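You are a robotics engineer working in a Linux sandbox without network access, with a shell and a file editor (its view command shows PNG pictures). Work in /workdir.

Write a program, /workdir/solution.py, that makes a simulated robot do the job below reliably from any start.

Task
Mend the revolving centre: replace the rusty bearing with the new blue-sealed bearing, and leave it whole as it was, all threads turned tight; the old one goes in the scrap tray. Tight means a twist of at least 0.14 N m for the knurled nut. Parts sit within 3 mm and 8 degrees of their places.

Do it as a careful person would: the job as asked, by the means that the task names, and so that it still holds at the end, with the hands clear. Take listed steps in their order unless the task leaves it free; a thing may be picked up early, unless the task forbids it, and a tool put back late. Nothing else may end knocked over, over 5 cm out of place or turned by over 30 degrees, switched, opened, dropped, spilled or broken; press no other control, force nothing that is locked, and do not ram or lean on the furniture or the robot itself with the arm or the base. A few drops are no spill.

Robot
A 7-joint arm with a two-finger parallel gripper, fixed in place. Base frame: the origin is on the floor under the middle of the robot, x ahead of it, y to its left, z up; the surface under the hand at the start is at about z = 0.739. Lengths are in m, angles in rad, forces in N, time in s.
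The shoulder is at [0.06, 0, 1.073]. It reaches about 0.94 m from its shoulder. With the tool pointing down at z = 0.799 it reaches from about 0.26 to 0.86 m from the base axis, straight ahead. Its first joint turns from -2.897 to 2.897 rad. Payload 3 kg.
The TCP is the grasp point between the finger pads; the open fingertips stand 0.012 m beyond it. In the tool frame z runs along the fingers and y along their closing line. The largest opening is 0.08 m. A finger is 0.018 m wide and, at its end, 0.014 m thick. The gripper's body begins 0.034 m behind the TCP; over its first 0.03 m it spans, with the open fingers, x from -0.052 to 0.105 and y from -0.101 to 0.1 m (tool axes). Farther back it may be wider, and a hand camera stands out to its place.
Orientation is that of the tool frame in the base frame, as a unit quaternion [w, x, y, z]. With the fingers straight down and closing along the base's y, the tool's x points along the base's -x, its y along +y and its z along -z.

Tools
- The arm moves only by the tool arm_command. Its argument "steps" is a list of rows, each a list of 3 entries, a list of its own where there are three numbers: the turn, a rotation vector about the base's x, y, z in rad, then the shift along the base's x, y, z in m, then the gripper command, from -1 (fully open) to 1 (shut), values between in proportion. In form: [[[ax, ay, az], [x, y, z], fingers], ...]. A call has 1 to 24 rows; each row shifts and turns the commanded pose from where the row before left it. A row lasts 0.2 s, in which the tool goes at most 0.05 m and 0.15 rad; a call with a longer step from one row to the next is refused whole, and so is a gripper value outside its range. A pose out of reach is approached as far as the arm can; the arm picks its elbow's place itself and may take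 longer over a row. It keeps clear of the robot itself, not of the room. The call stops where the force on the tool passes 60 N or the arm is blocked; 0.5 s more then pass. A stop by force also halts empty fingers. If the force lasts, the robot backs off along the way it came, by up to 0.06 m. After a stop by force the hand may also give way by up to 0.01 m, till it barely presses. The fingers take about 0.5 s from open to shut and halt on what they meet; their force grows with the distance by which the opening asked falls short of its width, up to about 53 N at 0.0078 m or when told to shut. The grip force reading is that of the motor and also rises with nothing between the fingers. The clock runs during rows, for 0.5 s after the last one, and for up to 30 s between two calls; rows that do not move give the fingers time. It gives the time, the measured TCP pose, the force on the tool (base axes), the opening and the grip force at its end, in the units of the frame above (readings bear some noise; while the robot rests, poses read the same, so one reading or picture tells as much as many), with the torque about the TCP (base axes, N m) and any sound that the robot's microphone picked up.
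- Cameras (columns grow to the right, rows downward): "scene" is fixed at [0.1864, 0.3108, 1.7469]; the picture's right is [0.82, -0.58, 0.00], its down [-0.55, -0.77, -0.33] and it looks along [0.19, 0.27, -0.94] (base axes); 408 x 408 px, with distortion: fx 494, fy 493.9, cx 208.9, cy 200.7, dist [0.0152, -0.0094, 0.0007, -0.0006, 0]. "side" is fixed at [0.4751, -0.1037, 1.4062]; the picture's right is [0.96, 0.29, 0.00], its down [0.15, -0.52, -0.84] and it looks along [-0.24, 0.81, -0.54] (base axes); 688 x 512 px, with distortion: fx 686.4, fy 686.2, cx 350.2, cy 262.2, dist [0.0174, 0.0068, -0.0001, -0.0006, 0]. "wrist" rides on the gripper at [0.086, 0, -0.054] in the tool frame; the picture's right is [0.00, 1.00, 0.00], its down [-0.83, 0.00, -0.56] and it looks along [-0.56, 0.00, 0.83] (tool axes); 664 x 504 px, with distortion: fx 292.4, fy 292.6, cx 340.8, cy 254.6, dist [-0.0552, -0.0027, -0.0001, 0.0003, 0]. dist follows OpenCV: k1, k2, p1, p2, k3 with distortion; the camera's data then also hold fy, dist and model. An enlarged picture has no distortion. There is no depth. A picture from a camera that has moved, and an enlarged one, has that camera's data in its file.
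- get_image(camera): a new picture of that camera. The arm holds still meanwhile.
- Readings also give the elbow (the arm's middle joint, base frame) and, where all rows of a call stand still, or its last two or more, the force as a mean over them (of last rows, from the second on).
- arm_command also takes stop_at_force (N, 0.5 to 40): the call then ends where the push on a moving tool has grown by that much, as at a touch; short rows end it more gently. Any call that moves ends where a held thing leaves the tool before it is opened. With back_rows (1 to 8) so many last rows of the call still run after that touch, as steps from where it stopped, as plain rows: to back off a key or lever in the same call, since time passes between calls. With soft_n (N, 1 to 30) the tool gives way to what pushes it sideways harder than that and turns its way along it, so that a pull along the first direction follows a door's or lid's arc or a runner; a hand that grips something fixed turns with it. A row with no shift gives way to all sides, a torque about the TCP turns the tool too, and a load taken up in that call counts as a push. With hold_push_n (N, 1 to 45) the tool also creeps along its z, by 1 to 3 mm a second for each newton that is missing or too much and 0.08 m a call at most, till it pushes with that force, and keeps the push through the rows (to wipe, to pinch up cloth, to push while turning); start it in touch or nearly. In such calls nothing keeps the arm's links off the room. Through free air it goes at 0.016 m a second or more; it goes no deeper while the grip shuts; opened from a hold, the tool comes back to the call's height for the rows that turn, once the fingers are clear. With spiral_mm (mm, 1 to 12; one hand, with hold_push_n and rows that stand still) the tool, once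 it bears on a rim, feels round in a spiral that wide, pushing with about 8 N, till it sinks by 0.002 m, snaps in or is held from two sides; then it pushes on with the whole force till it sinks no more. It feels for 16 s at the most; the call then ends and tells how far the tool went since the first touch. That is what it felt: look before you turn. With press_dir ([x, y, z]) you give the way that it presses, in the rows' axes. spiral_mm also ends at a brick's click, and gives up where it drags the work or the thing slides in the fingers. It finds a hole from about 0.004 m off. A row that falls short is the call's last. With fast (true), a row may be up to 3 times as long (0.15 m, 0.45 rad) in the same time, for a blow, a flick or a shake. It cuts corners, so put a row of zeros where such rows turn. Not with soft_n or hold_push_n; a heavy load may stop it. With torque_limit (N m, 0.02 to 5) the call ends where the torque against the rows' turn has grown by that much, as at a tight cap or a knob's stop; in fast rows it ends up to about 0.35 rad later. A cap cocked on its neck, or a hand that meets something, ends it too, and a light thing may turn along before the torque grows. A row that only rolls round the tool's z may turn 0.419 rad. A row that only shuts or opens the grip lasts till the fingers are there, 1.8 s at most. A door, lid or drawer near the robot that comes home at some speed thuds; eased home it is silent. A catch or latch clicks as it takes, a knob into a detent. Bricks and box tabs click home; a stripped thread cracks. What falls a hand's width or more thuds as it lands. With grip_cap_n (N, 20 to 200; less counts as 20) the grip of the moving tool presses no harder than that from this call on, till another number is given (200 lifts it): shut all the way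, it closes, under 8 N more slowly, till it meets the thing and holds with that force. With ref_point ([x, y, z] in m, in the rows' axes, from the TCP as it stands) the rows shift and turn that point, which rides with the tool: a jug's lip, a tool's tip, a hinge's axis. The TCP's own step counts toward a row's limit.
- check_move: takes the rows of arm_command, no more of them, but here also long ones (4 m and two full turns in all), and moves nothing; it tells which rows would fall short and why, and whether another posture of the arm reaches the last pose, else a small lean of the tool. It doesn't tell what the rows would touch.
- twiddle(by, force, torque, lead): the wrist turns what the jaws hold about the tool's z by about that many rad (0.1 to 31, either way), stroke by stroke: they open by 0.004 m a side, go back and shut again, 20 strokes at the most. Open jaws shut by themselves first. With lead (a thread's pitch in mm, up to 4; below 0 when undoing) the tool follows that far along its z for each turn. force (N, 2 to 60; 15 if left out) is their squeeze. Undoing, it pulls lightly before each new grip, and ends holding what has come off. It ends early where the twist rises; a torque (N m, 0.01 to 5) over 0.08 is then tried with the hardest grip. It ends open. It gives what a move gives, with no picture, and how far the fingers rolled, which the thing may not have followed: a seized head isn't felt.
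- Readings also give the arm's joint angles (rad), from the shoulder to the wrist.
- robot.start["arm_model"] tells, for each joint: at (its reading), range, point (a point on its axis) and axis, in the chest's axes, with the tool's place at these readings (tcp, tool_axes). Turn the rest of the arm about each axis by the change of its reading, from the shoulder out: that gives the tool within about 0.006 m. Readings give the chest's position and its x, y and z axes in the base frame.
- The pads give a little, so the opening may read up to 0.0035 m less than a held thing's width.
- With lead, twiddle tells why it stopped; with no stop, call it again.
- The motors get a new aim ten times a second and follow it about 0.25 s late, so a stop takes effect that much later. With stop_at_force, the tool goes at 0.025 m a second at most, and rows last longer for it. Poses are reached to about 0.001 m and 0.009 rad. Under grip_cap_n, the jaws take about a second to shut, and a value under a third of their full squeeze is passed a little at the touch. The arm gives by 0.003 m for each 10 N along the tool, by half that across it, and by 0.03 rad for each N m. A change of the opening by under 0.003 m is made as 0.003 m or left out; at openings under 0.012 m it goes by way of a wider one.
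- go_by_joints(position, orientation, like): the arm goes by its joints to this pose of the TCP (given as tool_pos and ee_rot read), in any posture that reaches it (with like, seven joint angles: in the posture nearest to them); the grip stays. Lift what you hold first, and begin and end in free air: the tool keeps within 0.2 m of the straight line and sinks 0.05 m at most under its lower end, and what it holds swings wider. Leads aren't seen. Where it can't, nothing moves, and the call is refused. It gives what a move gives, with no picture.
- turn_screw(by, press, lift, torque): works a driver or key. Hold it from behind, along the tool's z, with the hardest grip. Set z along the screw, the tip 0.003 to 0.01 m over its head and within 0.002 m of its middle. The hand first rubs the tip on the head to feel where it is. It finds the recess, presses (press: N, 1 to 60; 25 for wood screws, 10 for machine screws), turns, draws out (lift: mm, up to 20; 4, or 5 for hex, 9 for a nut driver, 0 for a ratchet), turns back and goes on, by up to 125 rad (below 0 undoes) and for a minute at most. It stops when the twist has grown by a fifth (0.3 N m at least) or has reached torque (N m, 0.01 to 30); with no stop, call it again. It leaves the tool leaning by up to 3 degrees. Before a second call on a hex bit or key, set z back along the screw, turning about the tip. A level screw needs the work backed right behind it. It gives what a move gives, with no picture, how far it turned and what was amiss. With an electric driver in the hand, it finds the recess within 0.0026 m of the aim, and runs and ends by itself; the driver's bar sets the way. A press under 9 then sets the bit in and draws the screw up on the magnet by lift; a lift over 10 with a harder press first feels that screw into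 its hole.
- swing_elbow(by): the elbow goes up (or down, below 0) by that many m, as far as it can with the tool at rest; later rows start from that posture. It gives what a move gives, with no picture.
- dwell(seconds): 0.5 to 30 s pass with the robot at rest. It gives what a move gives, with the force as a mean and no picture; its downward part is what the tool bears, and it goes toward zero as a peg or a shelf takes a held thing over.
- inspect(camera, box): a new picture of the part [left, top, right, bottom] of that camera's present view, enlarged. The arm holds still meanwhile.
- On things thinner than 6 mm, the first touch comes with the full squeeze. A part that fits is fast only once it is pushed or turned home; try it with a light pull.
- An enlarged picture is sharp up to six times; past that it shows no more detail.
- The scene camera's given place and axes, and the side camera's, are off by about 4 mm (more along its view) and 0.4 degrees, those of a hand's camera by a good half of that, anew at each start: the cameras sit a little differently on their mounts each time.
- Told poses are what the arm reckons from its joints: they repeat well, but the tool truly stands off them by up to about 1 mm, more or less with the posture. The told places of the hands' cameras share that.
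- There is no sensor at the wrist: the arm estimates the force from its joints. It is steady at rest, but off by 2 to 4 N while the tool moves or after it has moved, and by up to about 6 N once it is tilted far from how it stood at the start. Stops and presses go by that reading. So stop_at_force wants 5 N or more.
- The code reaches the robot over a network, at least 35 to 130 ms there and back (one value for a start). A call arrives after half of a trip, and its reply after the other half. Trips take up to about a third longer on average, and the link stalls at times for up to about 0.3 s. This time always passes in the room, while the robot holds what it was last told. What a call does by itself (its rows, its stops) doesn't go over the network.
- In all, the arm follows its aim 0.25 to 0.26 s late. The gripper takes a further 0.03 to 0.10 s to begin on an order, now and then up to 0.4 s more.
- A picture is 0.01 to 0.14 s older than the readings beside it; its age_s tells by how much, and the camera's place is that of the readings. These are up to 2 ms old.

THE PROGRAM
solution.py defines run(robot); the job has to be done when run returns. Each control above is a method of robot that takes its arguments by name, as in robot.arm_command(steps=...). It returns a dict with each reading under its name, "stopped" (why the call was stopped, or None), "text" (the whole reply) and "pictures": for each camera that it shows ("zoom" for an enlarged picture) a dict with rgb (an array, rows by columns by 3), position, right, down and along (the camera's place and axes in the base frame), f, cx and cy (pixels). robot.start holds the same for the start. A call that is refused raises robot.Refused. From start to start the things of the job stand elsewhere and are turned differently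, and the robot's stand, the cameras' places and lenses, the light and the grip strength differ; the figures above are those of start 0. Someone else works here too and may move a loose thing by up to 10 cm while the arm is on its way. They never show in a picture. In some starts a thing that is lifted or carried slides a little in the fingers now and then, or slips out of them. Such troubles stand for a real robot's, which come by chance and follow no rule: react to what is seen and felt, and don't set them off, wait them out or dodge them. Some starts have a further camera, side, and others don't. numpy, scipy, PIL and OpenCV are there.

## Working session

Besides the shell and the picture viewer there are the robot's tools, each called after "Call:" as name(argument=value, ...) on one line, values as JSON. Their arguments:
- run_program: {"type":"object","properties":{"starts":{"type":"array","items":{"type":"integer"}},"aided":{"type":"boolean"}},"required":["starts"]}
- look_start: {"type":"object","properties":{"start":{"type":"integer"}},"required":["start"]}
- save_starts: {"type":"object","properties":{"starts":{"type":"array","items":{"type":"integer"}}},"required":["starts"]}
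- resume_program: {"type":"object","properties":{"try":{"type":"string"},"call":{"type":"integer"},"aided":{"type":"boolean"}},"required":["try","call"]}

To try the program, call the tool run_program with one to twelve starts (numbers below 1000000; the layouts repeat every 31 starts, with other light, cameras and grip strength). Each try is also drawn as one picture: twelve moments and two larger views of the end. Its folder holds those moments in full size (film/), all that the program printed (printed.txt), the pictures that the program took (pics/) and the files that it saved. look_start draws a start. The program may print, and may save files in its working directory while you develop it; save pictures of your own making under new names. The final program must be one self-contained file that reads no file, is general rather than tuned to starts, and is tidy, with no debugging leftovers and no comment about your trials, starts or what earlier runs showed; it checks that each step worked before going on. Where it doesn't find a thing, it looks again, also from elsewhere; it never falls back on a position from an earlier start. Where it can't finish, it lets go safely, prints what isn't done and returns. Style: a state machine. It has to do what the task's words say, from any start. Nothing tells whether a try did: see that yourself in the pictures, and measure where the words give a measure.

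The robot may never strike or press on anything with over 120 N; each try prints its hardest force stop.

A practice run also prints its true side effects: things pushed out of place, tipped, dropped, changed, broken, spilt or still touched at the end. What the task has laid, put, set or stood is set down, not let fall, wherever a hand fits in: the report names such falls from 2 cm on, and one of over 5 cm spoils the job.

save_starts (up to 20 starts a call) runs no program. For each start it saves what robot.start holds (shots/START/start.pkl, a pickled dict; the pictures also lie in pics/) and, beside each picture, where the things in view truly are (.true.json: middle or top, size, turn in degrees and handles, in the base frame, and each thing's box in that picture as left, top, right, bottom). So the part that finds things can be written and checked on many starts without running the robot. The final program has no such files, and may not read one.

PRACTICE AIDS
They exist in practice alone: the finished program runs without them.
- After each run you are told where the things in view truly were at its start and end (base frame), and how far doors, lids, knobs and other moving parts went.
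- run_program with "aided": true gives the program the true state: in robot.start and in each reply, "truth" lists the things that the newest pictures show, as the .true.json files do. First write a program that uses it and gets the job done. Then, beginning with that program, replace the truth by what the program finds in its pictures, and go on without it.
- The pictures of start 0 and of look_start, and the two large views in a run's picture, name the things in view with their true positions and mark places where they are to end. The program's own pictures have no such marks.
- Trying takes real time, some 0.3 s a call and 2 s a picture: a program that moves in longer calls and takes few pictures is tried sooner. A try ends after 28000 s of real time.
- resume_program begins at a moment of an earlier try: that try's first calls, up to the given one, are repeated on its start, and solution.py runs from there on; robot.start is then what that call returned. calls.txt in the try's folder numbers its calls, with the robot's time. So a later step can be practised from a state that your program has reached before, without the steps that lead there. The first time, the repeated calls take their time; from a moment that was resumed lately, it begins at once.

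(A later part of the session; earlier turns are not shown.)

```bash
cd /workdir && cat src/50_job.py
```

```text
# --------------------------------------------------------------------------------------------- job

class Goal(Enum):
    PARKED = "take off the"
    SCRAPPED = "lay in the scrap tray the"
    FITTED = "fit the"


class State(Enum):
    SURVEY = auto()
    LOCATE = auto()
    SEARCH = auto()
    GRIP = auto()
    DRAG = auto()
    UNSCREW = auto()
    PULL_OFF = auto()
    SET_DOWN = auto()
    OFFER_UP = auto()
    PRESS_HOME = auto()
    RUN_DOWN = auto()
    TIGHTEN = auto()
    LET_GO = auto()
    WITHDRAW = auto()
    GIVE_UP = auto()
    DONE = auto()


STEPS = ([(part, Goal.PARKED) for part in (HEAD, NUT, RED, SPACER)] + [(RUSTY, Goal.SCRAPPED)]
         + [(part, Goal.FITTED) for part in (BLUE, SPACER, RED, NUT, HEAD)] + [(RUSTY, Goal.SCRAPPED)])
TRIES_PER_STEP = 20
ROUGH_TABLE = 0.739
# The camera to use; the hand's reach, its angle from the direction of the work, and its roll.
LOOKOUTS = [("wrist", 0.55, -0.1, 0.0), ("wrist", 0.55, 0.3, -0.3), ("scene", 0.38, -0.9, 0.0),
            ("wrist", 0.42, 0.0, 0.0), ("wrist", 0.7, -0.25, 1.3), ("wrist", 0.7, 0.25, -1.3)]
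NUT_PITCH = 1 * MM
NUT_TWIST = 0.14    # N m
SEATED = 1.6 * MM


def leaning_axes(part, most):
    """Directions that a part's axis may have, up to so many degrees from the vertical."""
    tilts = np.radians([tilt for tilt in (15, 30, 50, 70, 90) if tilt <= most])
    count = 72 if part is HEAD else 30
    return np.vstack([UP, *(np.cos(t) * UP + np.sin(t) * circle(int(np.sin(t) * count) + 2) for t in tilts)])


class Job:
    """The state machine. Each state is a method that does its work and returns the next state."""

    def __init__(self, robot):
        self.robot = robot
        self.arm = Arm(robot)
        self.eyes = Eyes(robot, self.arm)
        self.bench = Bench()
        self.steps = list(STEPS)
        self.tries = 0
        self.hold = None        # pose of the held part in the tool frame
        self.last_seen = None   # where the part in work was seen last
        self.unloaded = self.arm.force  # the force reading when nothing pushed on the hand
        self.last_work = None   # the state that had the hand on a part last
        self.touched = set()    # the parts that the fingers have closed on
        self.laid_down = set()  # the parts that were set down, not let fall
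        self.nut_tight = False

    @property
    def part(self):
        return self.steps[0][0]

    @property
    def goal(self):
        return self.steps[0][1]

    def run(self):
        state = State.SURVEY
        while state is not State.DONE:
            try:
                previous, state = state, getattr(self, state.name.lower())()
                if state is State.LET_GO:
                    self.last_work = previous
            except Dropped:
                print(f"The {self.part.name} slipped out of the fingers.")
                self.bench.places[self.part] = self.bench.landing(self.part, self.arm.pose @ self.hold)
                self.hold, state = None, State.LET_GO
            except Blocked:
                state = State.DONE if state is State.GIVE_UP else State.SEARCH
            except (Failure, self.robot.Refused) as trouble:
                print(f"Stopping: {trouble}")
                state = State.DONE if state is State.GIVE_UP else State.GIVE_UP
        for part, goal in dict.fromkeys(self.steps):
            print(f"Not done: {goal.value} {part.name}.")

    def count_try(self):
        self.tries += 1
        if self.tries > TRIES_PER_STEP:
            raise Failure(f"too many tries with the {self.part.name}")

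    # ---- states

    def survey(self):
        """Find the fixture with the head on it, the tray, the leaflet and the new bearing."""
        bench = self.bench
        self.arm.set_jaws(0.05)
        if not any(self.eyes.calibrate() for camera in self.lookouts() if camera == "wrist"):
            raise Failure("the hand camera doesn't see the finger pads")
        self.arm.set_jaws(WIDE_OPEN)
        for camera in self.lookouts():
            view = self.eyes.look(camera=camera)
            bench.fixture = bench.fixture or self.find_fixture(view, camera)
            if bench.fixture is None:
                continue
            for part in (HEAD, NUT, RED, SPACER, RUSTY):
                bench.places[part] = Pose(bench.fixture.p + part.seat * UP)
            bench.tray = bench.tray or self.find_tray(view)
            bench.leaflet = bench.leaflet or self.find_leaflet(view)
            spots = bench.strays(view)
            if BLUE not in bench.places:
                self.find_lying(BLUE, spots, camera)
            if bench.tray and bench.leaflet and BLUE in bench.places and len(bench.bare_table) >= 2:
                break
        if bench.tray is None:
            raise Failure("the revolving centre or the scrap tray isn't to be seen")
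        return State.LOCATE

    def locate(self):
        """Measure where the part in work is, and decide what it needs."""
        part, bench = self.part, self.bench
        self.count_try()
        before = bench.places.get(part)
        pose = self.measure(part)
        if pose is None:
            return State.SEARCH
        height = pose.p[2] - bench.table
        if self.goal is Goal.PARKED:
            done = abs(height) < 3 * MM and pose.tilt < 0.1 and length(pose.p - bench.fixture.p) > 0.12
        elif self.goal is Goal.SCRAPPED:
            done = part in self.laid_down and self.check_tray() and bench.in_tray(part, pose)
        else:
            done = bench.on_seat(part, pose) and height < part.seat + SEATED
            if part is NUT and bench.on_seat(part, pose) and not (done and self.nut_tight):
                if height < part.seat + SEATED:
                    return State.TIGHTEN
                if self.last_work is not State.RUN_DOWN or before.p[2] - pose.p[2] > 0.5 * MM:
                    return State.RUN_DOWN
        if not done:
            return State.GRIP
        self.steps.pop(0)
        self.tries, self.last_seen = 0, None
        return State.LOCATE if self.steps else State.WITHDRAW

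    def search(self):
        """Look over the table, from one place after another, for the part in work and whatever has moved."""
        part, bench = self.part, self.bench
        self.count_try()
        unchecked = [other for other, pose in bench.places.items() if not bench.on_spindle(other, pose)]
        near = bench.fixture.p if self.last_seen is None else self.last_seen
        for camera in self.lookouts():
            view = self.eyes.look(camera=camera)
            if camera == "wrist":
                bench.tray = self.find_tray(view) or bench.tray
                bench.leaflet = self.find_leaflet(view) or bench.leaflet
            spots = sorted(bench.strays(view), key=lambda spot: length(spot - near))[:8]
            found = (self.hold or part in bench.places or self.find_on_spindle(part, camera)
                     or self.find_lying(part, spots, camera) or self.find_lying(part, bench.nooks(), camera))
            unchecked = [other for other in unchecked
                         if not self.find_lying(other, [bench.places[other](other.shape.middle), *spots], camera)]
            if found:
                return State.SET_DOWN if self.hold else State.LOCATE
        raise Failure(f"the {part.name} isn't to be found")

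    def grip(self):
        part, arm, bench = self.part, self.arm, self.bench
        pose, grasp = bench.places[part], bench.plan_grasp(part)
        if grasp is None:
            return State.DRAG
        self.travel(grasp.pose.shifted(0.022 * UP), grasp.opening)
        arm.settle()
        if arm.feel(grasp.pose, 5 * MM) and length(arm.pose.p - grasp.pose.p) > 2.5 * MM:
            self.let_go()
            return State.SEARCH
        self.touched.add(part)
        self.laid_down.discard(part)
        self.unloaded = arm.force
        if not arm.shut(grasp.width):
            return State.LET_GO
        self.hold = arm.pose.inverse() @ bench.places.pop(part)
        seen = self.measure_hold()
        if bench.on_spindle(part, pose):
            if not seen:
                return State.LET_GO
            if part is NUT:
                return State.UNSCREW
            return State.PRESS_HOME if self.goal is Goal.FITTED and bench.on_seat(part, pose) else State.PULL_OFF
        return State.OFFER_UP if self.goal is Goal.FITTED and self.held_square() else State.SET_DOWN

    def drag(self):
        """Draw a part that the fingers can't get round out into the open with one fingertip."""
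        part, arm, bench = self.part, self.arm, self.bench
        plan = bench.plan_drag(part)
        if plan is None:
            raise Failure(f"the hand can't get at the {part.name}")
        hook, shift = plan
        self.travel(hook.shifted(0.012 * UP), WIDE_OPEN)
        arm.settle()
        arm.feel(hook.shifted(-4.5 * MM * UP), 2 * MM)
        start = arm.pose
        arm.feel(arm.aim.shifted(shift), 5 * MM, 15)
        bench.places[part] = bench.places[part].shifted((arm.pose.p - start.p) * FLAT)
        return State.LET_GO

    def unscrew(self):
        """Undo the nut stroke by stroke, till it follows a light pull."""
        arm = self.arm
        for _ in range(16):
            rise = (ROLL_RANGE[1] - roll_of(arm.aim)) / (2 * np.pi) * NUT_PITCH
            arm.roll_to(ROLL_RANGE[1])
            start, before = arm.aim, arm.pose.p[2]
            if self.held_height() > NUT.free - 2.5 * MM:
                arm.move(start.shifted(3.5 * MM * UP))
                if arm.pose.p[2] - before > 2 * MM:
                    return State.PULL_OFF
            arm.jaws, arm.held_width = NUT.width + 0.012, None
            arm.move(start.shifted(rise * UP * (self.held_height() < NUT.free)))
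            arm.roll_to(ROLL_RANGE[0])
            if not arm.shut(NUT.width):
                break
        return State.LET_GO

    def pull_off(self):
        part, arm = self.part, self.arm
        if part is not NUT and not self.work_along(part.free):
            return State.LET_GO
        if arm.feel(arm.aim.shifted((self.over_spindle() - self.held_height()) * UP), 5 * MM, 15):
            return State.LET_GO
        return State.SET_DOWN

    def set_down(self):
        """Rest the held part in the tray if it belongs there, else on a free place of the table."""
        part, arm, bench = self.part, self.arm, self.bench
        for _ in range(3):
            hand = self.plan_set_down()
            self.travel(hand.shifted((0.04 if part is RUSTY else 0.012) * UP))
            tray = bench.tray
            if part is not RUSTY or self.check_tray() and length(bench.tray.p - tray.p) < 0.012:
                break
        before = (arm.pose @ self.hold)(part.shape.hulls()[0])[:, 2].min()
        self.measure_hold()
        sunk = before - (arm.pose @ self.hold)(part.shape.hulls()[0])[:, 2].min()
        rest = hand.shifted((sunk - 1.5 * MM) * UP)
        for _ in range(2):
            arm.feel(rest)
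            if arm.pose.p[2] - rest.p[2] < 6 * MM:
                self.laid_down.add(part)
                return State.LET_GO
        return State.SEARCH

    def offer_up(self):
        """Bring the held part over the spindle, line it up, and lower it to the start of its seat."""
        part, arm = self.part, self.arm
        self.travel(self.lined_up(self.over_spindle()))
        if not (self.measure_hold() and self.held_square()):
            return State.SET_DOWN
        arm.move(self.lined_up(self.over_spindle() - 2 * MM))
        arm.settle()
        self.unloaded = arm.force
        arm.feel(self.lined_up(part.free - (1.5 * MM if part is NUT else 0)), 1.5 * MM if part is NUT else 3 * MM, 7)
        return State.LET_GO if part is NUT else State.PRESS_HOME

    def press_home(self):
        self.work_along(self.part.seat)
        return State.LET_GO

    def run_down(self):
        """Spin the nut down its thread with a light grip, to a little short of its seat."""
        arm, bench = self.arm, self.bench
        height = bench.places[NUT].p[2] - bench.table
        arm.set_jaws(NUT.width + 0.012)
        self.hold = Pose(NUT.grip * UP, turn([0, np.pi, 0]))
        while height > NUT.seat + 0.35 * NUT_PITCH:
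            stroke = min(np.ptp(ROLL_RANGE), ((height - NUT.seat) / NUT_PITCH - 0.25) * 2 * np.pi)
            arm.roll_to(ROLL_RANGE[1])
            arm.move(hand_pose(bench.fixture.p + (height + NUT.grip) * UP, ROLL_RANGE[1]))
            if not arm.shut(NUT.width, 5 * MM):
                break
            arm.move(arm.aim.shifted(-MM * UP))
            arm.roll_to(ROLL_RANGE[1] - stroke)
            arm.set_jaws(NUT.width + 0.012)
            height -= stroke / (2 * np.pi) * NUT_PITCH
        arm.roll_to(0.0)
        return State.LET_GO

    def tighten(self):
        """Turn the nut home. Then wind the wrist up against it, and measure the twist that letting go releases."""
        arm = self.arm
        arm.set_jaws(NUT.width + 0.008)
        arm.move(hand_pose(self.bench.fixture.p + (NUT.seat + NUT.grip) * UP, roll_of(arm.aim)))
        arm.settle()
        arm.twiddle(by=2 * np.pi, force=30, torque=2 * NUT_TWIST, lead=NUT_PITCH / MM)
        arm.roll_to(0.8)
        arm.roll_to(0.2)
        arm.shut(NUT.width)
        slack = arm.twist
        for _ in range(12):
            arm.roll_to(roll_of(arm.aim) - 0.015)
            if arm.twist - slack > 2 * NUT_TWIST:
                break
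        wound = arm.twist
        arm.set_jaws(NUT.width + 0.012)
        self.nut_tight = min(wound - slack, wound - arm.twist) > 1.15 * NUT_TWIST
        return State.LET_GO

    def let_go(self):
        """Take the load off the hand, open it and draw it straight up."""
        arm = self.arm
        if self.hold:
            arm.move(arm.pose)
            self.bench.places[self.part] = arm.pose @ self.hold
        self.hold = None
        arm.set_jaws(min(WIDE_OPEN, max(arm.opening, self.part.width) + 0.01))
        arm.move(arm.aim.shifted(0.025 * UP))
        return State.LOCATE

    def withdraw(self):
        next(self.lookouts())
        print("The revolving centre is mended.")
        return State.DONE

    def give_up(self):
        """Rest what the hand holds on whatever is under it, let go and draw back."""
        arm = self.arm
        arm.held_width = None
        if self.hold:
            arm.feel(arm.aim.shifted(-self.held_height() * UP))
            self.let_go()
        next(self.lookouts())
        return State.DONE

    # ---- moving

    def travel(self, goal, opening=None):
        """Take the hand, and what it holds, over the things on the table to a pose. It feels its way down."""
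        arm, bench = self.arm, self.bench
        arm.jaws = opening or arm.jaws
        *way, over, _ = bench.way(arm.aim, goal, opening or arm.opening, self.load())
        low = goal.raised_to(min(over.p[2], bench.table + OVER_PARTS))
        stopped = arm.move(*way, over, low) or low.p[2] > goal.p[2] and arm.feel(goal, 5 * MM, 12)
        if stopped == "out of reach":
            bench.too_far.append(goal)
        if stopped:
            raise Blocked

    def lookouts(self):
        """Stand the arm so that a camera has the table in view, and name it; in one way after another."""
        arm, bench = self.arm, self.bench
        scene = View(self.eyes.lenses["scene"])
        middle = azimuth(bench.fixture.p if bench.fixture else scene.on_level(scene.middle, ROUGH_TABLE))
        for camera, reach, aside, roll in LOOKOUTS:
            hand = hand_pose(SHOULDER + reach * heading(min(middle + aside, MAST[0])) - 0.015 * UP, roll)
            if bench.fixture and arm.pose.p[2] < hand.p[2] - 0.03:
                arm.move(*bench.way(arm.aim, hand, arm.opening, self.load()))
            arm.swing_to(hand)
            yield camera

    def load(self):
        return [self.hold(self.part.shape.hulls()[0])] if self.hold else []

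    def held_height(self):
        return (self.arm.pose @ self.hold).p[2] - self.bench.table

    def held_square(self):
        """Whether the part sits in the hand as it must to go onto the spindle."""
        return self.hold.tilt < 0.07 and abs(self.hold.p[0]) < 5 * MM and abs(self.hold.p[2] - self.part.grip) < 5 * MM

    def over_spindle(self):
        """Height at which the foot of the held part is clear of the spindle and what is on it."""
        return (NUT.seat + NUT.shape.height if self.part is HEAD else SPINDLE.height) + 7 * MM

    def lined_up(self, height):
        """The pose of the hand that has the held part upright on the spindle's axis, at this height."""
        hand = hand_pose(self.bench.fixture.p)
        hand = hand.turned(swing((hand @ self.hold).axis, UP), hand.p)
        return hand.shifted(self.bench.fixture.p + height * UP - (hand @ self.hold).p)

    def work_along(self, height):
        """Ease the held part up or down its seat. Twisting it to and fro keeps the force low."""
        arm = self.arm
        way = 1 if height > self.part.seat else -1
        marks = [self.held_height()]
        for _ in range(40):
            load = arm.force - self.unloaded
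            against, left = -way * load[2], way * (height - marks[-1])
            if left < 0.7 * MM and (way > 0 or against > 9):
                return True
            if left < -1.5 * MM or len(marks) > 5 and way * (marks[-1] - marks[-6]) < MM:
                break
            step = np.clip((16 - against) * 0.3 * MM, 0, 4 * MM)
            give = 0.08 * MM * (load - np.clip(load, -4, 4)) * FLAT
            twist = turn((-0.55 if roll_of(arm.aim) > 0.2 else 0.55) * UP)
            swerve = arm.pose.turned(twist, (arm.pose @ self.hold).p).p - arm.pose.p
            goal = Pose(arm.aim.p + swerve + give + way * step * UP, twist @ arm.aim.R)
            if arm.follow(between(arm.aim, goal, 0.01)):
                break
            marks.append(self.held_height())
        return False

    # ---- looking

    def find_fixture(self, view, camera):
        """The green thing that has the head standing on it."""
        green = view.coloured("green")
        spots = view.blobs(green, ROUGH_TABLE + 0.015, 0.07, 0.2)
        for spot in sorted(spots, key=lambda spot: length(spot - SHOULDER))[:3]:
            guesses = [Pose(spot - 0.015 * UP, turn(yaw * UP)) for yaw in np.arange(0, np.pi, 0.25)]
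            covers = [hull + HEAD.seat * UP for hull in HEAD.shape.hulls()]
            rough = match_colour(view, green, FIXTURE.hulls()[:2], guesses, covers)
            if rough.score < 0.55:
                continue
            head = Pose(rough.pose.p + HEAD.seat * UP)
            close = self.eyes.look(head(HEAD.shape.middle), 0.06, camera)
            fit = match(HEAD.shape, close, [head], grid(0.02, 0.02, 0.018), [0.01] * 3 + [0] * 3)
            if fit.score > 0.5:
                found = Pose(fit.pose.p - HEAD.seat * UP, rough.pose.R)
                return Pose(found.p, match_colour(view, green, FIXTURE.hulls()[:2], [found], covers).pose.R)
        return None

    def find_tray(self, view):
        red = view.coloured("red")
        spots = view.blobs(red, self.bench.table + 0.03, 0.1, 0.3)
        for _ in range(2):
            guesses = [Pose(spot * FLAT + self.bench.table * UP, turn(yaw * UP))
                       for spot, yaw in product(spots, np.arange(0, np.pi, 0.25))]
            fit = match_colour(view, red, [TRAY_HULL], guesses)
            spots = [fit.pose.p] if fit.pose else []
        return fit.pose if fit.score > 0.65 else None

    def find_leaflet(self, view):
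        """The leaflet, which faces the robot more or less, is known by its green drawings."""
        green, middle = view.coloured("green"), LEAFLET_GREENS[0].mean(0)
        guesses = [Pose(spot, turn((azimuth(spot) - yaw) * UP)) @ Pose(-middle) for yaw in np.arange(0.3, 2.8, 0.07)
                   for spot in view.blobs(green, self.bench.table + middle[2], 0.07, 0.2)
                   if 0.09 < length(spot - self.bench.fixture.p) < 0.38]
        fit = match_colour(view, green, LEAFLET_GREENS, guesses, [LEAFLET_DISC])
        return fit.pose if fit.score > 0.5 else None

    def check_tray(self):
        """Find the tray again from where the hand is."""
        tray = self.find_tray(self.eyes.look())
        self.bench.tray = tray or self.bench.tray
        return tray is not None

    def find_lying(self, part, spots, camera):
        """Look closely at one spot after another for a part that may lie in any way."""
        shape = part.shape
        poses = [Pose(np.zeros(3), swing(UP, axis)) @ Pose(-shape.middle) for axis in leaning_axes(part, 90)]
        levels = [self.bench.table - pose(shape.hulls()[0])[:, 2].min() for pose in poses]
        for spot in spots:
            if self.eyes.box(camera, spot, shape.size):
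                view = self.eyes.look(spot, shape.size + 0.022, camera)
                guesses = [pose.shifted(view.on_level(view.project(spot), z)) for pose, z in zip(poses, levels)]
                if self.accept(part, view, match(shape, view, guesses, grid(0.024, 0.024, 0), LOOSE)):
                    return True
        return False

    def find_on_spindle(self, part, camera):
        """Look for a part anywhere along the spindle, square or askew."""
        shape, half = part.shape, (NUT.seat + NUT.shape.height - part.seat) / 2
        middle = self.bench.fixture.p + (part.seat + half) * UP + shape.middle
        view = self.eyes.look(middle, shape.size + half + 0.005, camera)
        guesses = [Pose(middle, swing(UP, axis)) @ Pose(-shape.middle) for axis in leaning_axes(part, 15)]
        shape = self.bench.shape_at(part, guesses[0])
        return self.accept(part, view, match(shape, view, guesses, grid(0.006, 0.006, half), LOOSE))

    def accept(self, part, view, fit):
        """Note a part's place if the fit is good, is in a possible place and has the right colour."""
        shape, pose, bench = part.shape, fit.pose, self.bench
        face = shape.height * (pose.local(view.camera.p)[2] > 0) * UP
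        blue = view.lookup(view.coloured("blue"), pose(0.75 * shape.radius * circle(24) + face)).mean()
        good = fit.score > GOOD_FIT and bench.possible(part, pose) and (blue > 0.2) == (part is BLUE)
        if good:
            bench.places[part] = self.right_way_up(part, pose)
        return good

    @staticmethod
    def right_way_up(part, pose):
        """Rings are alike on both faces: count the lower one as the foot."""
        if part is not HEAD and pose.axis[2] < 0:
            return pose @ Pose(part.shape.height * UP, turn([np.pi, 0, 0]))
        return pose

    def measure(self, part):
        """Go near to where the part should be and measure its pose. Forgets its place if it isn't there."""
        bench = self.bench
        pose = bench.places.get(part)
        if pose is None:
            return None
        self.last_seen = middle = pose(part.shape.middle)
        for hand in list(bench.viewpoints(part, pose)):
            self.travel(hand, WIDE_OPEN)
            view = self.eyes.look(middle, part.shape.size + 0.012)
            if bench.on_spindle(part, pose):
                fit = self.match_on_spindle(part, view, Pose(bench.fixture.p * FLAT + pose.p[2] * UP))
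            else:
                fit = match(part.shape, view, [pose, Pose(middle * FLAT + bench.table * UP)], NEAR_BY, LOOSE)
            if self.accept(part, view, fit):
                return bench.places[part]
            if fit.score < 0.25:
                break
        del bench.places[part]
        return None

    def match_on_spindle(self, part, view, guess):
        """Fit a part near the spindle's axis. One that is still untouched also corrects the spindle's place."""
        bench, shape = self.bench, self.bench.shape_at(part, guess)
        tilt = 0.01 if part in self.touched else 0.0
        fit = match(shape, view, [guess], NEAR_BY, [0.01, 0.01, 0.01, tilt, tilt, 0])
        if part is NUT:
            # Its knurled outline tells its distance poorly, but its thread centres it.
            centred = match(shape, view, [guess], grid(0, 0, 0.009, 0.5 * MM), [1e-4, 1e-4, 0.01, 0, 0, 0])
            return centred if centred.score > fit.score - 0.12 else fit
        if part not in self.touched and fit.score > GOOD_FIT:
            error = fit.pose.p - part.seat * UP - bench.fixture.p
            bench.fixture = bench.fixture.shifted(error if part is HEAD else 0.6 * error.clip(-2 * MM, 2 * MM))
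        return fit

    def measure_hold(self):
        """Measure how the part sits between the fingers."""
        held = self.arm.pose @ self.hold
        shape = self.bench.shape_at(self.part, held)
        view = self.eyes.look(held(shape.middle), shape.size + 0.008)
        pitch = np.arctan2(self.hold.axis[0], self.hold.axis[2])
        square = Pose(self.hold.p * [1, 0, 1], turn([0, pitch, 0]))
        guesses = [view.tool @ square.turned(turn([0, by, 0]), 8 * MM * UP) for by in np.arange(-4, 5) * 0.07]
        fit = match(shape, view, guesses, grid(0.009, 0, 0.009, MM) @ view.tool.R.T, [0.01, 3e-4, 0.01, 0.003, 0.1, 0])
        if fit.score > GOOD_FIT:
            self.hold = view.tool.inverse() @ fit.pose
        return fit.score > GOOD_FIT

    def plan_set_down(self):
        arm, bench = self.arm, self.bench
        if self.part is RUSTY:
            spots = bench.tray(np.array(sorted(grid(0.024, 0.012, 0, 0.012), key=length)) + TRAY_FLOOR * UP)
        else:
            spots = bench.parking_spots(self.part, arm.pose.p)[:30:3]
        hand = bench.plan_set_down(self.part, self.hold, arm.opening + 0.012, spots, roll_of(arm.aim))
        if hand is None:
            raise Failure(f"there is no room to set the {self.part.name} down")
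        return hand


def run(robot):
    Job(robot).run()
```

```bash
cd /workdir && ls dev && cat dev/build.sh dev/mkdrop.sh dev/sub.py dev/seq.sh dev/af.sh dev/lg.sh && cat dev/lib.py && ls runs | tail -40
```

```text
af.sh
base.py
build.sh
cal19.pkl
dbg.py
drop.py
e1.py
e10.py
e11.py
e12.py
e13.py
e14.py
e15.py
e2.py
e3.py
e4.py
e5.py
e6.py
e7.py
e8.py
e9.py
lg.sh
lib.py
mkdrop.sh
mont.py
pad19.pkl
seq.sh
sub.py
tools.py
twist.py
#!/bin/sh
# usage: build.sh final | dbg [verbose 0/1] [extra file]
cd /workdir; cat src/*.py > solution.py
if [ "$1" != final ]; then
  printf '\n\nimport builtins as _b\n_LOG=open("log.txt","w")\ndef print(*a):\n    _b.print(*a,file=_LOG,flush=True)\n    if str(a[0]).split(" ")[0] in ("The","Stopping:","EXC","END") and "slipped" not in str(a[0]): _b.print(*a)\n' >> solution.py
  sed "s/= VERBOSE/= ${2:-1}/" dev/dbg.py >> solution.py; [ -n "$3" ] && cat "$3" >> solution.py
fi
python3 -m py_compile solution.py && wc -l solution.py
#!/bin/sh
# mkdrop.sh seed prob "which"
sed "s/'SEED'/'$1'/; s/PROB/$2/g; s/WHICH/'${3:-head knurled red-sealed spacer rusty blue-sealed}'.split()/" /workdir/dev/drop.py > /tmp/drop.py; cat /workdir/dev/twist.py >> /tmp/drop.py
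/workdir/dev/build.sh dbg 1 /tmp/drop.py
def sub(p,a,b):
    import glob
    p=glob.glob(f'/workdir/src/{p}*')[0]
    s=open(p).read(); assert s.count(a)==1,(p,a,s.count(a)); open(p,'w').write(s.replace(a,b))
def cut(p,a,z,b):
    """replace from a up to (not including) z"""
    import glob
    p=glob.glob(f'/workdir/src/{p}*')[0]
    s=open(p).read(); assert s.count(a)==1,(p,a,s.count(a)); i=s.index(a); j=s.index(z,i+1) if z else len(s); open(p,'w').write(s[:i]+b+s[j:])
#!/bin/sh
for r in /workdir/runs/$1*; do printf "%s: " $(basename $r); grep -v '^ ' $r/log.txt | awk '/slipped/{printf "<<SLIP>> "; next} /^[A-Z_]+ t=/{printf "%s:%s ", $1,substr($5,1,3)}' | sed 's/LOCATE:... //g; s/LET_GO:... //g; s/SURVEY:hea //; s/GRIP:\(...\) PULL_OFF:... SET_DOWN:... /-\1 /g; s/GRIP:knu UNSCREW:knu PULL_OFF:knu SET_DOWN:knu/-knu/; s/GRIP:\(...\) OFFER_UP:... PRESS_HOME:... /+\1 /g; s/GRIP:knu OFFER_UP:knu RUN_DOWN:knu TIGHTEN:knu/+knu/; s/END:.*//; s/WITHDRAW:.*/OK/; s/SEARCH:.../S/g; s/GRIP:/G:/g; s/SET_DOWN:.../down/g; s/OFFER_UP:.../offer/g; s/PRESS_HOME:.../press/g; s/PULL_OFF:.../pull/g; s/<<SLIP>>/!!/g' | python3 -c "
import sys,re
s=sys.stdin.read()
print(re.sub(r'((?:\S+ ){1,4}?)\1{2,}',lambda m:'(%s)x%d '%(m[1].strip(),len(m[0])//len(m[1])),s))"; done
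#!/bin/sh
# af.sh run k n [all]: n lines after the k-th slip (k<0 from the end)
f=/workdir/runs/$1/log.txt
if [ $2 -lt 0 ]; then l=$(grep -n slipped $f | tail $2 | head -1 | cut -d: -f1); else l=$(grep -n slipped $f | sed -n $2p | cut -d: -f1); fi
tail -n +$l $f | grep -v '   col' | { [ -n "$4" ] && cat || grep -v '^     \..*g[0-9]* j \[[^]]*\] *$'; } | sed 's/ j \[[^]]*\]//; s/arm_com/ac/; s/tool \[[^]]*\]//; s/  */ /g; s/\[ /[/g; s/ cpu.[0-9.]*//; s/ c=[0-9]*//; s/-sealed bearing//; s/find_//; s/ @[0-9]*//' | cut -c1-${W:-170} | head -$3
#!/bin/sh
# lg.sh rundir from to
sed -n "${2:-1},${3:-\$}p" /workdir/runs/$1/log.txt | sed 's/ j \[[^]]*\]//; s/arm_com/ac/; s/  */ /g; s/\[ /[/g; s/ cpu.[0-9.]*//' | cut -c1-${W:-190}
import glob,pickle,os,json,sys,time
sys.path.insert(0,'/workdir/dev')
from mont import mont
for _f in sorted(glob.glob('/workdir/src/*.py')): exec(compile(open(_f).read(),_f,'exec'))
np.set_printoptions(precision=2, suppress=True, linewidth=170)
def old(run,st,name):
    d=pickle.load(open(f'/workdir/runs/{run:03d}_start{st}/{name}.pkl','rb')); q=d['q']
    v=View(d['pic']); v.tool=Pose(d['p'],Rotation.from_quat([q[1],q[2],q[3],q[0]]).as_matrix()); v.opening=d['o']
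    if np.linalg.norm(v.camera.p-v.tool.p)<0.15: v.tool=v.camera@MOUNT.inverse()
    return v
def draw(view,shape=None,pose=None,k=1,edges=False,gain=1):
    im=np.clip(view.rgb[:,:,::-1]*gain,0,255).astype(np.uint8).copy()
    im[view.hidden>0]=im[view.hidden>0]*0.7+np.array([60,0,0])
    if k!=1: im=cv2.resize(im,None,fx=k,fy=k,interpolation=cv2.INTER_CUBIC)
    if edges:
        e=np.round((view.edges.data[:-1,:2]+.5)*k-.5).astype(int); im[e[:,1],e[:,0]]=(0,255,255)
    if shape is not None:
        _,px,n=view.trace(shape,pose); d,i=view.edges.query(view.edge_key(px,n)); gap=np.abs(np.sum((view.edges.data[i,:2]-px)*n,1))
        for p,dd,g in zip(px,d,gap): cv2.circle(im,tuple(np.round(((p+.5)*k-.5)*8).astype(int).tolist()),12,(0,255,0) if dd<6 and g<2 else (255,0,255),-1,cv2.LINE_AA,3)
    return im

def _mount():
    P=[];R=[]
    for i in range(20):
        s=pickle.load(open(f'/workdir/shots/{i}/start.pkl','rb')); q=s['ee_rot']; m=Pose(s['tool_pos'],Rotation.from_quat([q[1],q[2],q[3],q[0]]).as_matrix()).inverse()@View(s['pictures']['wrist']).camera
        P.append(m.p);R.append(m.R)
    return Pose(np.mean(P,0),Rotation.from_matrix(R).mean().as_matrix()),np.std(P,0)
MOUNT,_sd=_mount()
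def gaps(v,sh,p):
    _,px,n=v.trace(sh,p); d,i=v.edges.query(v.edge_key(px,n)); g=np.sum((v.edges.data[i,:2]-px)*n,1); return g,d
def padcal(v):
    f=match(finger_pads(v.opening),[v],[v.tool],grid(.009,.009,.009),np.r_[[.01]*3,0,0,0]); return -v.tool.local(f.pose.p),f.score
def cal(v,d): v.camera=v.camera.shifted(v.tool.R@d); return v
def hidefingers(v):
    b=[corners((-9.5,-.5,-6),(9.5,15,10))*MM, np.vstack([corners((-10,7.5,-6),(10,16,-5)),corners((-11,12,-34),(11,32,-22))])*MM]
    v.hidden=v.silhouette(*[v.tool((x+[0,v.opening/2,0])*[1,s,1]) for x in b for s in (1,-1)]); return v
def profile(v,pose,z0,z1,rmax=30,res=.1):
    e=pose.local(v.camera.p); D=np.hypot(*e[:2])*1e3; u=-unit(e*FLAT); w=np.array([u[1],-u[0],0])
    R,Z=np.meshgrid(np.arange(-rmax,rmax,res),np.arange(z1,z0,-res)); s=R/D
    P=(R*np.sqrt(1-s*s))[...,None]*w-(R*s)[...,None]*u+Z[...,None]*UP
    uv=v.project(pose(P*MM)).astype(np.float32); im=cv2.remap((np.sqrt(v.rgb[:,:,::-1])*16).astype(np.uint8),uv[...,0],uv[...,1],cv2.INTER_CUBIC)
    for z in range(int(np.ceil(z0/5))*5,int(z1),5): y=int(round((z1-z)/res)); im[y:y+1,::4]=(0,0,255); cv2.putText(im,str(z),(0,y),0,.4,(0,0,255))
    for r in range(-rmax,rmax,5): x=int(round((r+rmax)/res)); im[::4,x]=(0,0,255); cv2.putText(im,str(r),(x,10),0,.4,(0,0,255))
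    return im
def rect(v,pose,xr,yr,res,step=10):
    X,Y=np.meshgrid(np.arange(*xr,res),np.arange(yr[1],yr[0],-res)); uv=v.project(pose(np.dstack([X,Y,X*0])*MM)).astype(np.float32)
    im=cv2.remap((np.sqrt(v.rgb[:,:,::-1])*16).astype(np.uint8),uv[...,0],uv[...,1],cv2.INTER_CUBIC)
    for x in range(xr[0],xr[1],step): i=int((x-xr[0])/res); im[::4,i]=(0,0,255); cv2.putText(im,str(x),(i,10),0,.35,(0,0,255))
    for y in range(yr[1],yr[0],-step): i=int((yr[1]-y)/res); im[i,::4]=(0,0,255); cv2.putText(im,str(y),(0,i),0,.35,(0,0,255))
    return im
def undist(d):
    v=View(d); K=np.array([[d['f'],0,d['cx']],[0,d['fy'],d['cy']],[0,0,1]]); v.rgb=cv2.undistort(v.rgb,K,np.array(d['dist'])); return v
PARTS={p.name:p for p in (HEAD,NUT,RED,SPACER,RUSTY,BLUE)}
TN={'head':'centre head','spacer':'bearing spacer'}
def load(run,n=None):
    d=pickle.load(open(f'/workdir/runs/{run}/v{n:03d}.pkl' if n else run,'rb')); p=dict(d['pic']); p['rgb']=cv2.imdecode(p['rgb'],1)[:,:,::-1]
    v=View(p); Q=lambda x: x and Pose(*x); v.camera=Q(d['camera']); v.tool=Q(d['tool']); v.hidden=np.unpackbits(d['hidden'])[:v.hidden.size].reshape(v.hidden.shape)>0
    b=Bench(); b.fixture,b.tray,b.leaflet=Q(d['fixture']),Q(d['tray']),Q(d['leaflet']); b.places={PARTS[k]:Q(x) for k,x in d['places'].items()}
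    v.bench=b; v.T=d['T']; v.d=d; v.part=PARTS.get(d['part'] or None); return v
def logfits(pattern):
    import re
    for r in sorted(glob.glob('/workdir/runs/'+pattern)):
        st=None
        for l in open(r+'/log.txt'):
            if l[0]!=' ': st=l
            m=re.match(r'   fit v(\d+) (\w+) ([\d.]+) mid \[([^\]]*)\] tilt ([\d.]+)',l)
            if m: yield dict(run=os.path.basename(r),n=int(m[1]),fn=m[2],score=float(m[3]),mid=np.array(m[4].split(),float),tilt=float(m[5]),state=st,line=l)
023_start2
024_start13
024_start16
024_start20
024_start30
024_start44
025_start13
026_start44
028_start106
028_start13
028_start172
028_start199
028_start230
028_start50
028_start75
028_start79
029_start0
029_start11
029_start13
029_start15
029_start16
029_start18
029_start19
029_start20
029_start21
029_start22
029_start26
029_start4
030_start1
030_start23
030_start25
030_start27
030_start28
030_start29
030_start3
030_start30
030_start5
030_start6
030_start7
030_start8
```

```bash
cd /workdir; cat dev/dbg*.py 2>/dev/null | head -200
```

```text
# ======================================================================= development only
import pickle as _pk, time as _time, traceback as _tb
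np.set_printoptions(precision=1, suppress=True, linewidth=200)
_G = dict(n=0, T={}, t=0.0, job=None, calls=0)
_NAMES = {'head': 'centre head', 'spacer': 'bearing spacer'}
_VERBOSE = VERBOSE
class _Spy:
    def __init__(s, r): s.r = r; s.start = r.start; s.Refused = r.Refused; s.note(r.start)
    def note(s, rep):
        for t in rep.get('truth') or []: _G['T'][t['name']] = dict(t, at=rep.get('t', _G['t']))
        _G['t'] = rep.get('t', _G['t'])
    def __getattr__(s, k):
        def f(**kw):
            rep = getattr(s.r, k)(**kw); s.note(rep); _G['calls'] += 1
            if k == 'inspect': _G['pic'] = rep['pictures']['zoom']; return rep
            ex = [x for x in rep['text'].split('\n') if x.split(':')[0] not in ('t','tool_pos','ee_rot','force','torque','opening','grasp_force','joint angles','elbow','chest position','chest axes','mean force',"joints allow a turn about the tool's z of")]
            if 'tool_pos' in rep and (ex or _VERBOSE):
                j = _G['job']; O = j.bench.fixture.p if j and j.bench.fixture else 0
                print('     .', _G['calls'], k[:7], len(kw.get('steps', [])), 't%.1f' % rep['t'], (np.array(rep['tool_pos']) - O) * 1e3, 'lag', (j.arm.aim.p - rep['tool_pos']) * 1e3, 'F', np.array(rep['force']), 'Tz %.2f' % rep['torque'][2], 'o%.1f g%.0f' % (rep['opening'] * 1e3, rep['grasp_force']), 'j', np.array(rep['joint angles']), ' | '.join(ex).replace("the force on the tool changed by as much as was asked; the commanded pose now lies on the row's line, as far along as the tool got", 'TOUCH'))
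            return rep
        return f
def _truth(part):
    t = _G['T'].get(_NAMES.get(part.name, part.name)); j = _G['job']
    return '' if not t or not j.bench.fixture else f"true {(np.array(t['centre']) - j.bench.fixture.p) * 1e3} tilt {t['tilt']} @{t['at']:.0f}"
_look = Eyes.look
def _look2(s, point=None, radius=None, camera='wrist'):
    v = _look(s, point, radius, camera); _G['n'] += 1; v.n = _G['n']; b = _G['job'].bench
    P = lambda p: p and (p.p, p.R)
    d = dict(_G['pic']); d['rgb'] = cv2.imencode('.jpg', np.asarray(d['rgb'])[:, :, ::-1], [1, 97])[1]
    _pk.dump(dict(pic=d, camera=P(v.camera), tool=P(v.tool), hidden=np.packbits(v.hidden), T=dict(_G['T']), cam=camera, wide=point is None, opening=s.arm.opening, fixture=P(b.fixture), tray=P(b.tray), leaflet=P(b.leaflet), places={k.name: P(p) for k, p in b.places.items()}, part=_G['job'].steps and _G['job'].part.name), open(f'v{v.n:03d}.pkl', 'wb'))
    return v
Eyes.look = _look2
_match = match
def match(shape, view, guesses, shifts, slack):
    t = _time.process_time(); f = _match(shape, view, guesses, shifts, slack); j = _G['job']
    O = j.bench.fixture.p if j.bench.fixture else 0
    im = (np.sqrt(view.rgb[:, :, ::-1]) * 16).astype(np.uint8).copy()
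    for p in view.trace(shape, f.pose)[1]: cv2.circle(im, tuple(np.round(p).astype(int).tolist()), 1, (0, 255, 0), -1)
    cv2.putText(im, '%.2f' % f.score, (560, 30), 0, 1, (0, 255, 255), 2); cv2.imwrite(f'f{view.n:03d}.jpg', im)
    mid = f.pose(getattr(shape, 'middle', np.zeros(3)))
    print(f'   fit v{view.n} {_tb.extract_stack()[-2].name} {f.score:.2f} mid', (mid - O) * 1e3, 'tilt %.1f' % np.degrees(f.pose.tilt), 'tool', view.tool.local(f.pose.p) * 1e3 if view.tool else '', _truth(j.part), 'cpu %.1f' % (_time.process_time() - t))
    return f
_mc = match_colour
def match_colour(view, *a, **k):
    f = _mc(view, *a, **k); n = _tb.extract_stack()[-2].name
    t = _G['T'].get(dict(find_tray='scrap tray', find_leaflet='centre leaflet', find_fixture='centre head').get(n))
    print(f'   col v{view.n} {n} {f.score:.2f}', f.pose and (f.pose(np.array([0, .0965 * (n == 'find_leaflet'), 0])) * 1e3, round(np.degrees(np.arctan2(f.pose.R[1, 0], f.pose.R[0, 0])))), t and (t['centre'], t['yaw']))
    return f
for _s in State:
    if _s is not State.DONE:
        def _w(fn, name):
            def g(self):
                print(f"{name} t={_G['t']:.0f} c={_G['calls']} cpu={_time.process_time():.0f}", self.steps and (self.part.name + ' ' + self.goal.name + ' ' + _truth(self.part)))
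                return fn(self)
            return g
        setattr(Job, _s.name.lower(), _w(getattr(Job, _s.name.lower()), _s.name))
def run(robot):
    j = _G['job'] = Job(_Spy(robot))
    try: j.run()
    except Exception: print('EXC', _tb.format_exc())
    print('END t=%.0f' % _G['t'], 'left', len(j.steps), 'fixture', j.bench.fixture and j.bench.fixture.p * 1e3)
    for p in (HEAD, NUT, RED, SPACER, BLUE, RUSTY): print('  ', p.name, _truth(p))
```

```bash
cd /workdir && cat dev/drop.py; dev/seq.sh 030; for s in 3 8 29; do echo == $s; dev/af.sh 030_start$s -1 14; done
```

```text
# ---- development: deliberate drops
import random as _rnd
_follow = Arm.follow
_D = dict(left=None, n=0, rng=None, per={})
def _follow2(s, poses, **o):
    j = _G['job']
    if _D['rng'] is None: _D['rng'] = _rnd.Random(str(s.robot.start['tool_pos']) + 'SEED')
    st = [f.name for f in _tb.extract_stack()]
    if s.held_width and j.hold and ('travel' in st or 'pull_off' in st and 'feel' in st) and len(poses) > 3 and j.part.name.split()[0] in WHICH:
        key = (j.part.name, j.goal)
        if not _D['per'].get(key) and _D['rng'].random() < (PROB if 'move' in st else PROB * 0.2):
            _D['per'][key] = 1
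            k = _D['rng'].randint(1, min(len(poses), 20) - 2); rows = []
            for i, p in enumerate(poses[:k + 3]):
                rows.append([turn_vector(p.R @ s.aim.R.T).round(6).tolist(), (p.p - s.aim.p).round(6).tolist(), 1 - 2 * float(s.jaws if i < k else s.held_width + 0.008) / WIDE_OPEN]); s.aim = p
            s.read(s.robot.arm_command(steps=rows)); s.aim = s.pose; s.held_width = None
            raise Dropped
    return _follow(s, poses, **o)
Arm.follow = _follow2
030_start1: G:hea pull !! -hea -knu -red !! S -spa !! -rus +blu +spa +red +knu G:hea offer !! (S)x6 GIVE_UP:hea 
030_start23: -hea !! (S)x10 GIVE_UP:hea 
030_start25: -hea !! -knu -red -spa !! S G:spa down G:spa down -rus !! S G:rus down +blu +spa +red +knu +hea OK
030_start27: G:hea pull !! -hea -knu -red !! -spa -rus !! G:rus down G:blu offer !! S +blu S G:spa offer !! (S)x9 GIVE_UP:spa 
030_start28: -hea !! S G:hea down !! S GIVE_UP:hea 
030_start29: -hea !! S G:hea down -knu !! S -red -spa !! S G:rus pull !! G:rus -rus +blu G:spa offer !! S G:spa down G:spa down +spa G:red offer !! (S)x10 GIVE_UP:red 
030_start3: -hea !! S G:hea down -knu !! S -red G:spa pull !! (S)x10 GIVE_UP:spa 
030_start30: G:hea pull !! -hea -knu !! -red -spa !! -rus +blu G:spa offer !! S (G:spa down)x3 +spa +red G:knu offer !! +knu G:hea offer !! S +hea OK
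030_start5: -hea !! S -knu -red !! S -spa -rus +blu G:spa offer !! S +spa G:red offer !! S +red +knu G:hea offer !! S +hea OK
030_start6: -hea !! S G:hea down -knu !! S G:knu S -red -spa !! S -rus !! (S)x10 GIVE_UP:rus 
030_start7: -hea -knu -red !! -spa !! S -rus G:blu offer !! G:blu offer down +blu +spa G:red offer !! G:red offer !! +red +knu G:hea offer !! S G:hea down S +hea OK
030_start8: -hea !! -knu -red !! S -spa !! S S -rus !! S G:rus down G:blu offer !! (S)x10 GIVE_UP:blu 
== 3
The spacer slipped out of the fingers.
LET_GO t=228 spacer PARKED true [-1.3 1.3 97.7] tilt 14
LOCATE t=230 spacer PARKED true [-1.3 1.3 97.7] tilt 14
 fit v34 match_on_spindle 0.47 mid [-2.9 3.6 97.4] tilt 0.7 true [-1.3 1.3 97.7] tilt 14
 fit v35 match_on_spindle 0.30 mid [7.7 9.3 85.8] tilt 0.8 true [-1.3 1.3 97.7] tilt 14
 fit v36 match_on_spindle 0.46 mid [-0.4 -2.9 92.5] tilt 0.4 true [-1.3 1.3 97.7] tilt 14
SEARCH t=239 spacer PARKED true [-1.3 1.3 97.7] tilt 14
 fit v38 on_spindle 0.79 mid [-0.7 1.7 99.1] tilt 14.0 true [-1.3 1.3 97.7] tilt 14
 fit v39 lying 0.85 mid [-230.8 -118.8 5.3] tilt 0.5 true [-1.3 1.3 97.7] tilt 14
 fit v40 lying 0.80 mid [17.9 219.8 41.4] tilt 1.1 true [-1.3 1.3 97.7] tilt 14
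 fit v41 lying 0.70 mid [-92.4 -115.2 8.4] tilt 1.1 true [-1.3 1.3 97.7] tilt 14
 fit v42 lying 0.80 mid [-98.7 -202. 4.6] tilt 0.2 true [-1.3 1.3 97.7] tilt 14
LOCATE t=244 spacer PARKED true [-1.3 1.3 97.7] tilt 14
 fit v43 match_on_spindle 0.45 mid [2.9 -1.7 91.8] tilt 0.2 true [-1.3 1.3 97.7] tilt 14
== 8
The blue slipped out of the fingers.
LET_GO t=345 blue FITTED true [-0.1 0.7 96.7] tilt 13
LOCATE t=347 blue FITTED true [-0.1 0.7 96.7] tilt 13
 fit v71 match_on_spindle 0.27 mid [-0.7 3.9 93. ] tilt 2.3 true [-0.1 0.7 96.7] tilt 13
 fit v72 match_on_spindle 0.21 mid [-2.6 3.4 94.1] tilt 2.5 true [-0.1 0.7 96.7] tilt 13
SEARCH t=351 blue FITTED true [-0.1 0.7 96.7] tilt 13
 fit v74 on_spindle 0.88 mid [-0.8 1.9 97. ] tilt 13.0 true [-0.1 0.7 96.7] tilt 13
 fit v75 lying 0.87 mid [-125.5 -34.1 40.5] tilt 0.5 true [-0.1 0.7 96.7] tilt 13
 fit v76 lying 0.72 mid [-19.1 -167.3 7.1] tilt 1.8 true [-0.1 0.7 96.7] tilt 13
 fit v77 lying 0.85 mid [51.5 -121.8 4.3] tilt 0.2 true [-0.1 0.7 96.7] tilt 13
 fit v78 lying 0.83 mid [-83.7 -207.4 8.5] tilt 0.3 true [-0.1 0.7 96.7] tilt 13
 fit v79 lying 0.86 mid [279.6 -120.8 12.1] tilt 0.3 true [-0.1 0.7 96.7] tilt 13
LOCATE t=355 blue FITTED true [-0.1 0.7 96.7] tilt 13
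 fit v80 match_on_spindle 0.24 mid [1.4 4.4 91.7] tilt 1.9 true [-0.1 0.7 96.7] tilt 13
== 29
The red slipped out of the fingers.
LET_GO t=484 red FITTED true [0. 1. 106.1] tilt 13
LOCATE t=485 red FITTED true [0. 1. 106.1] tilt 13
 fit v81 match_on_spindle 0.30 mid [2.3 2.3 106.6] tilt 0.7 true [0. 1. 106.1] tilt 13
 fit v82 match_on_spindle 0.30 mid [1. 6.3 101.2] tilt 2.3 true [0. 1. 106.1] tilt 13
 fit v83 match_on_spindle 0.32 mid [2.3 -0.4 105.8] tilt 0.8 true [0. 1. 106.1] tilt 13
SEARCH t=494 red FITTED true [0. 1. 106.1] tilt 13
 fit v85 on_spindle 0.78 mid [1. 2.2 108.5] tilt 13.0 true [0. 1. 106.1] tilt 13
 fit v86 lying 0.86 mid [-241.2 201.6 41.6] tilt 0.8 true [0. 1. 106.1] tilt 13
 fit v87 lying 0.73 mid [-181. 84.4 8. ] tilt 0.3 true [0. 1. 106.1] tilt 13
 fit v88 lying 0.84 mid [97.2 -281.1 12.3] tilt 0.2 true [0. 1. 106.1] tilt 13
LOCATE t=499 red FITTED true [0. 1. 106.1] tilt 13
 fit v89 match_on_spindle 0.34 mid [7.1 3.7 100.3] tilt 2.1 true [0. 1. 106.1] tilt 13
 fit v90 match_on_spindle 0.34 mid [1. 6.2 101.4] tilt 2.5 true [0. 1. 106.1] tilt 13
```

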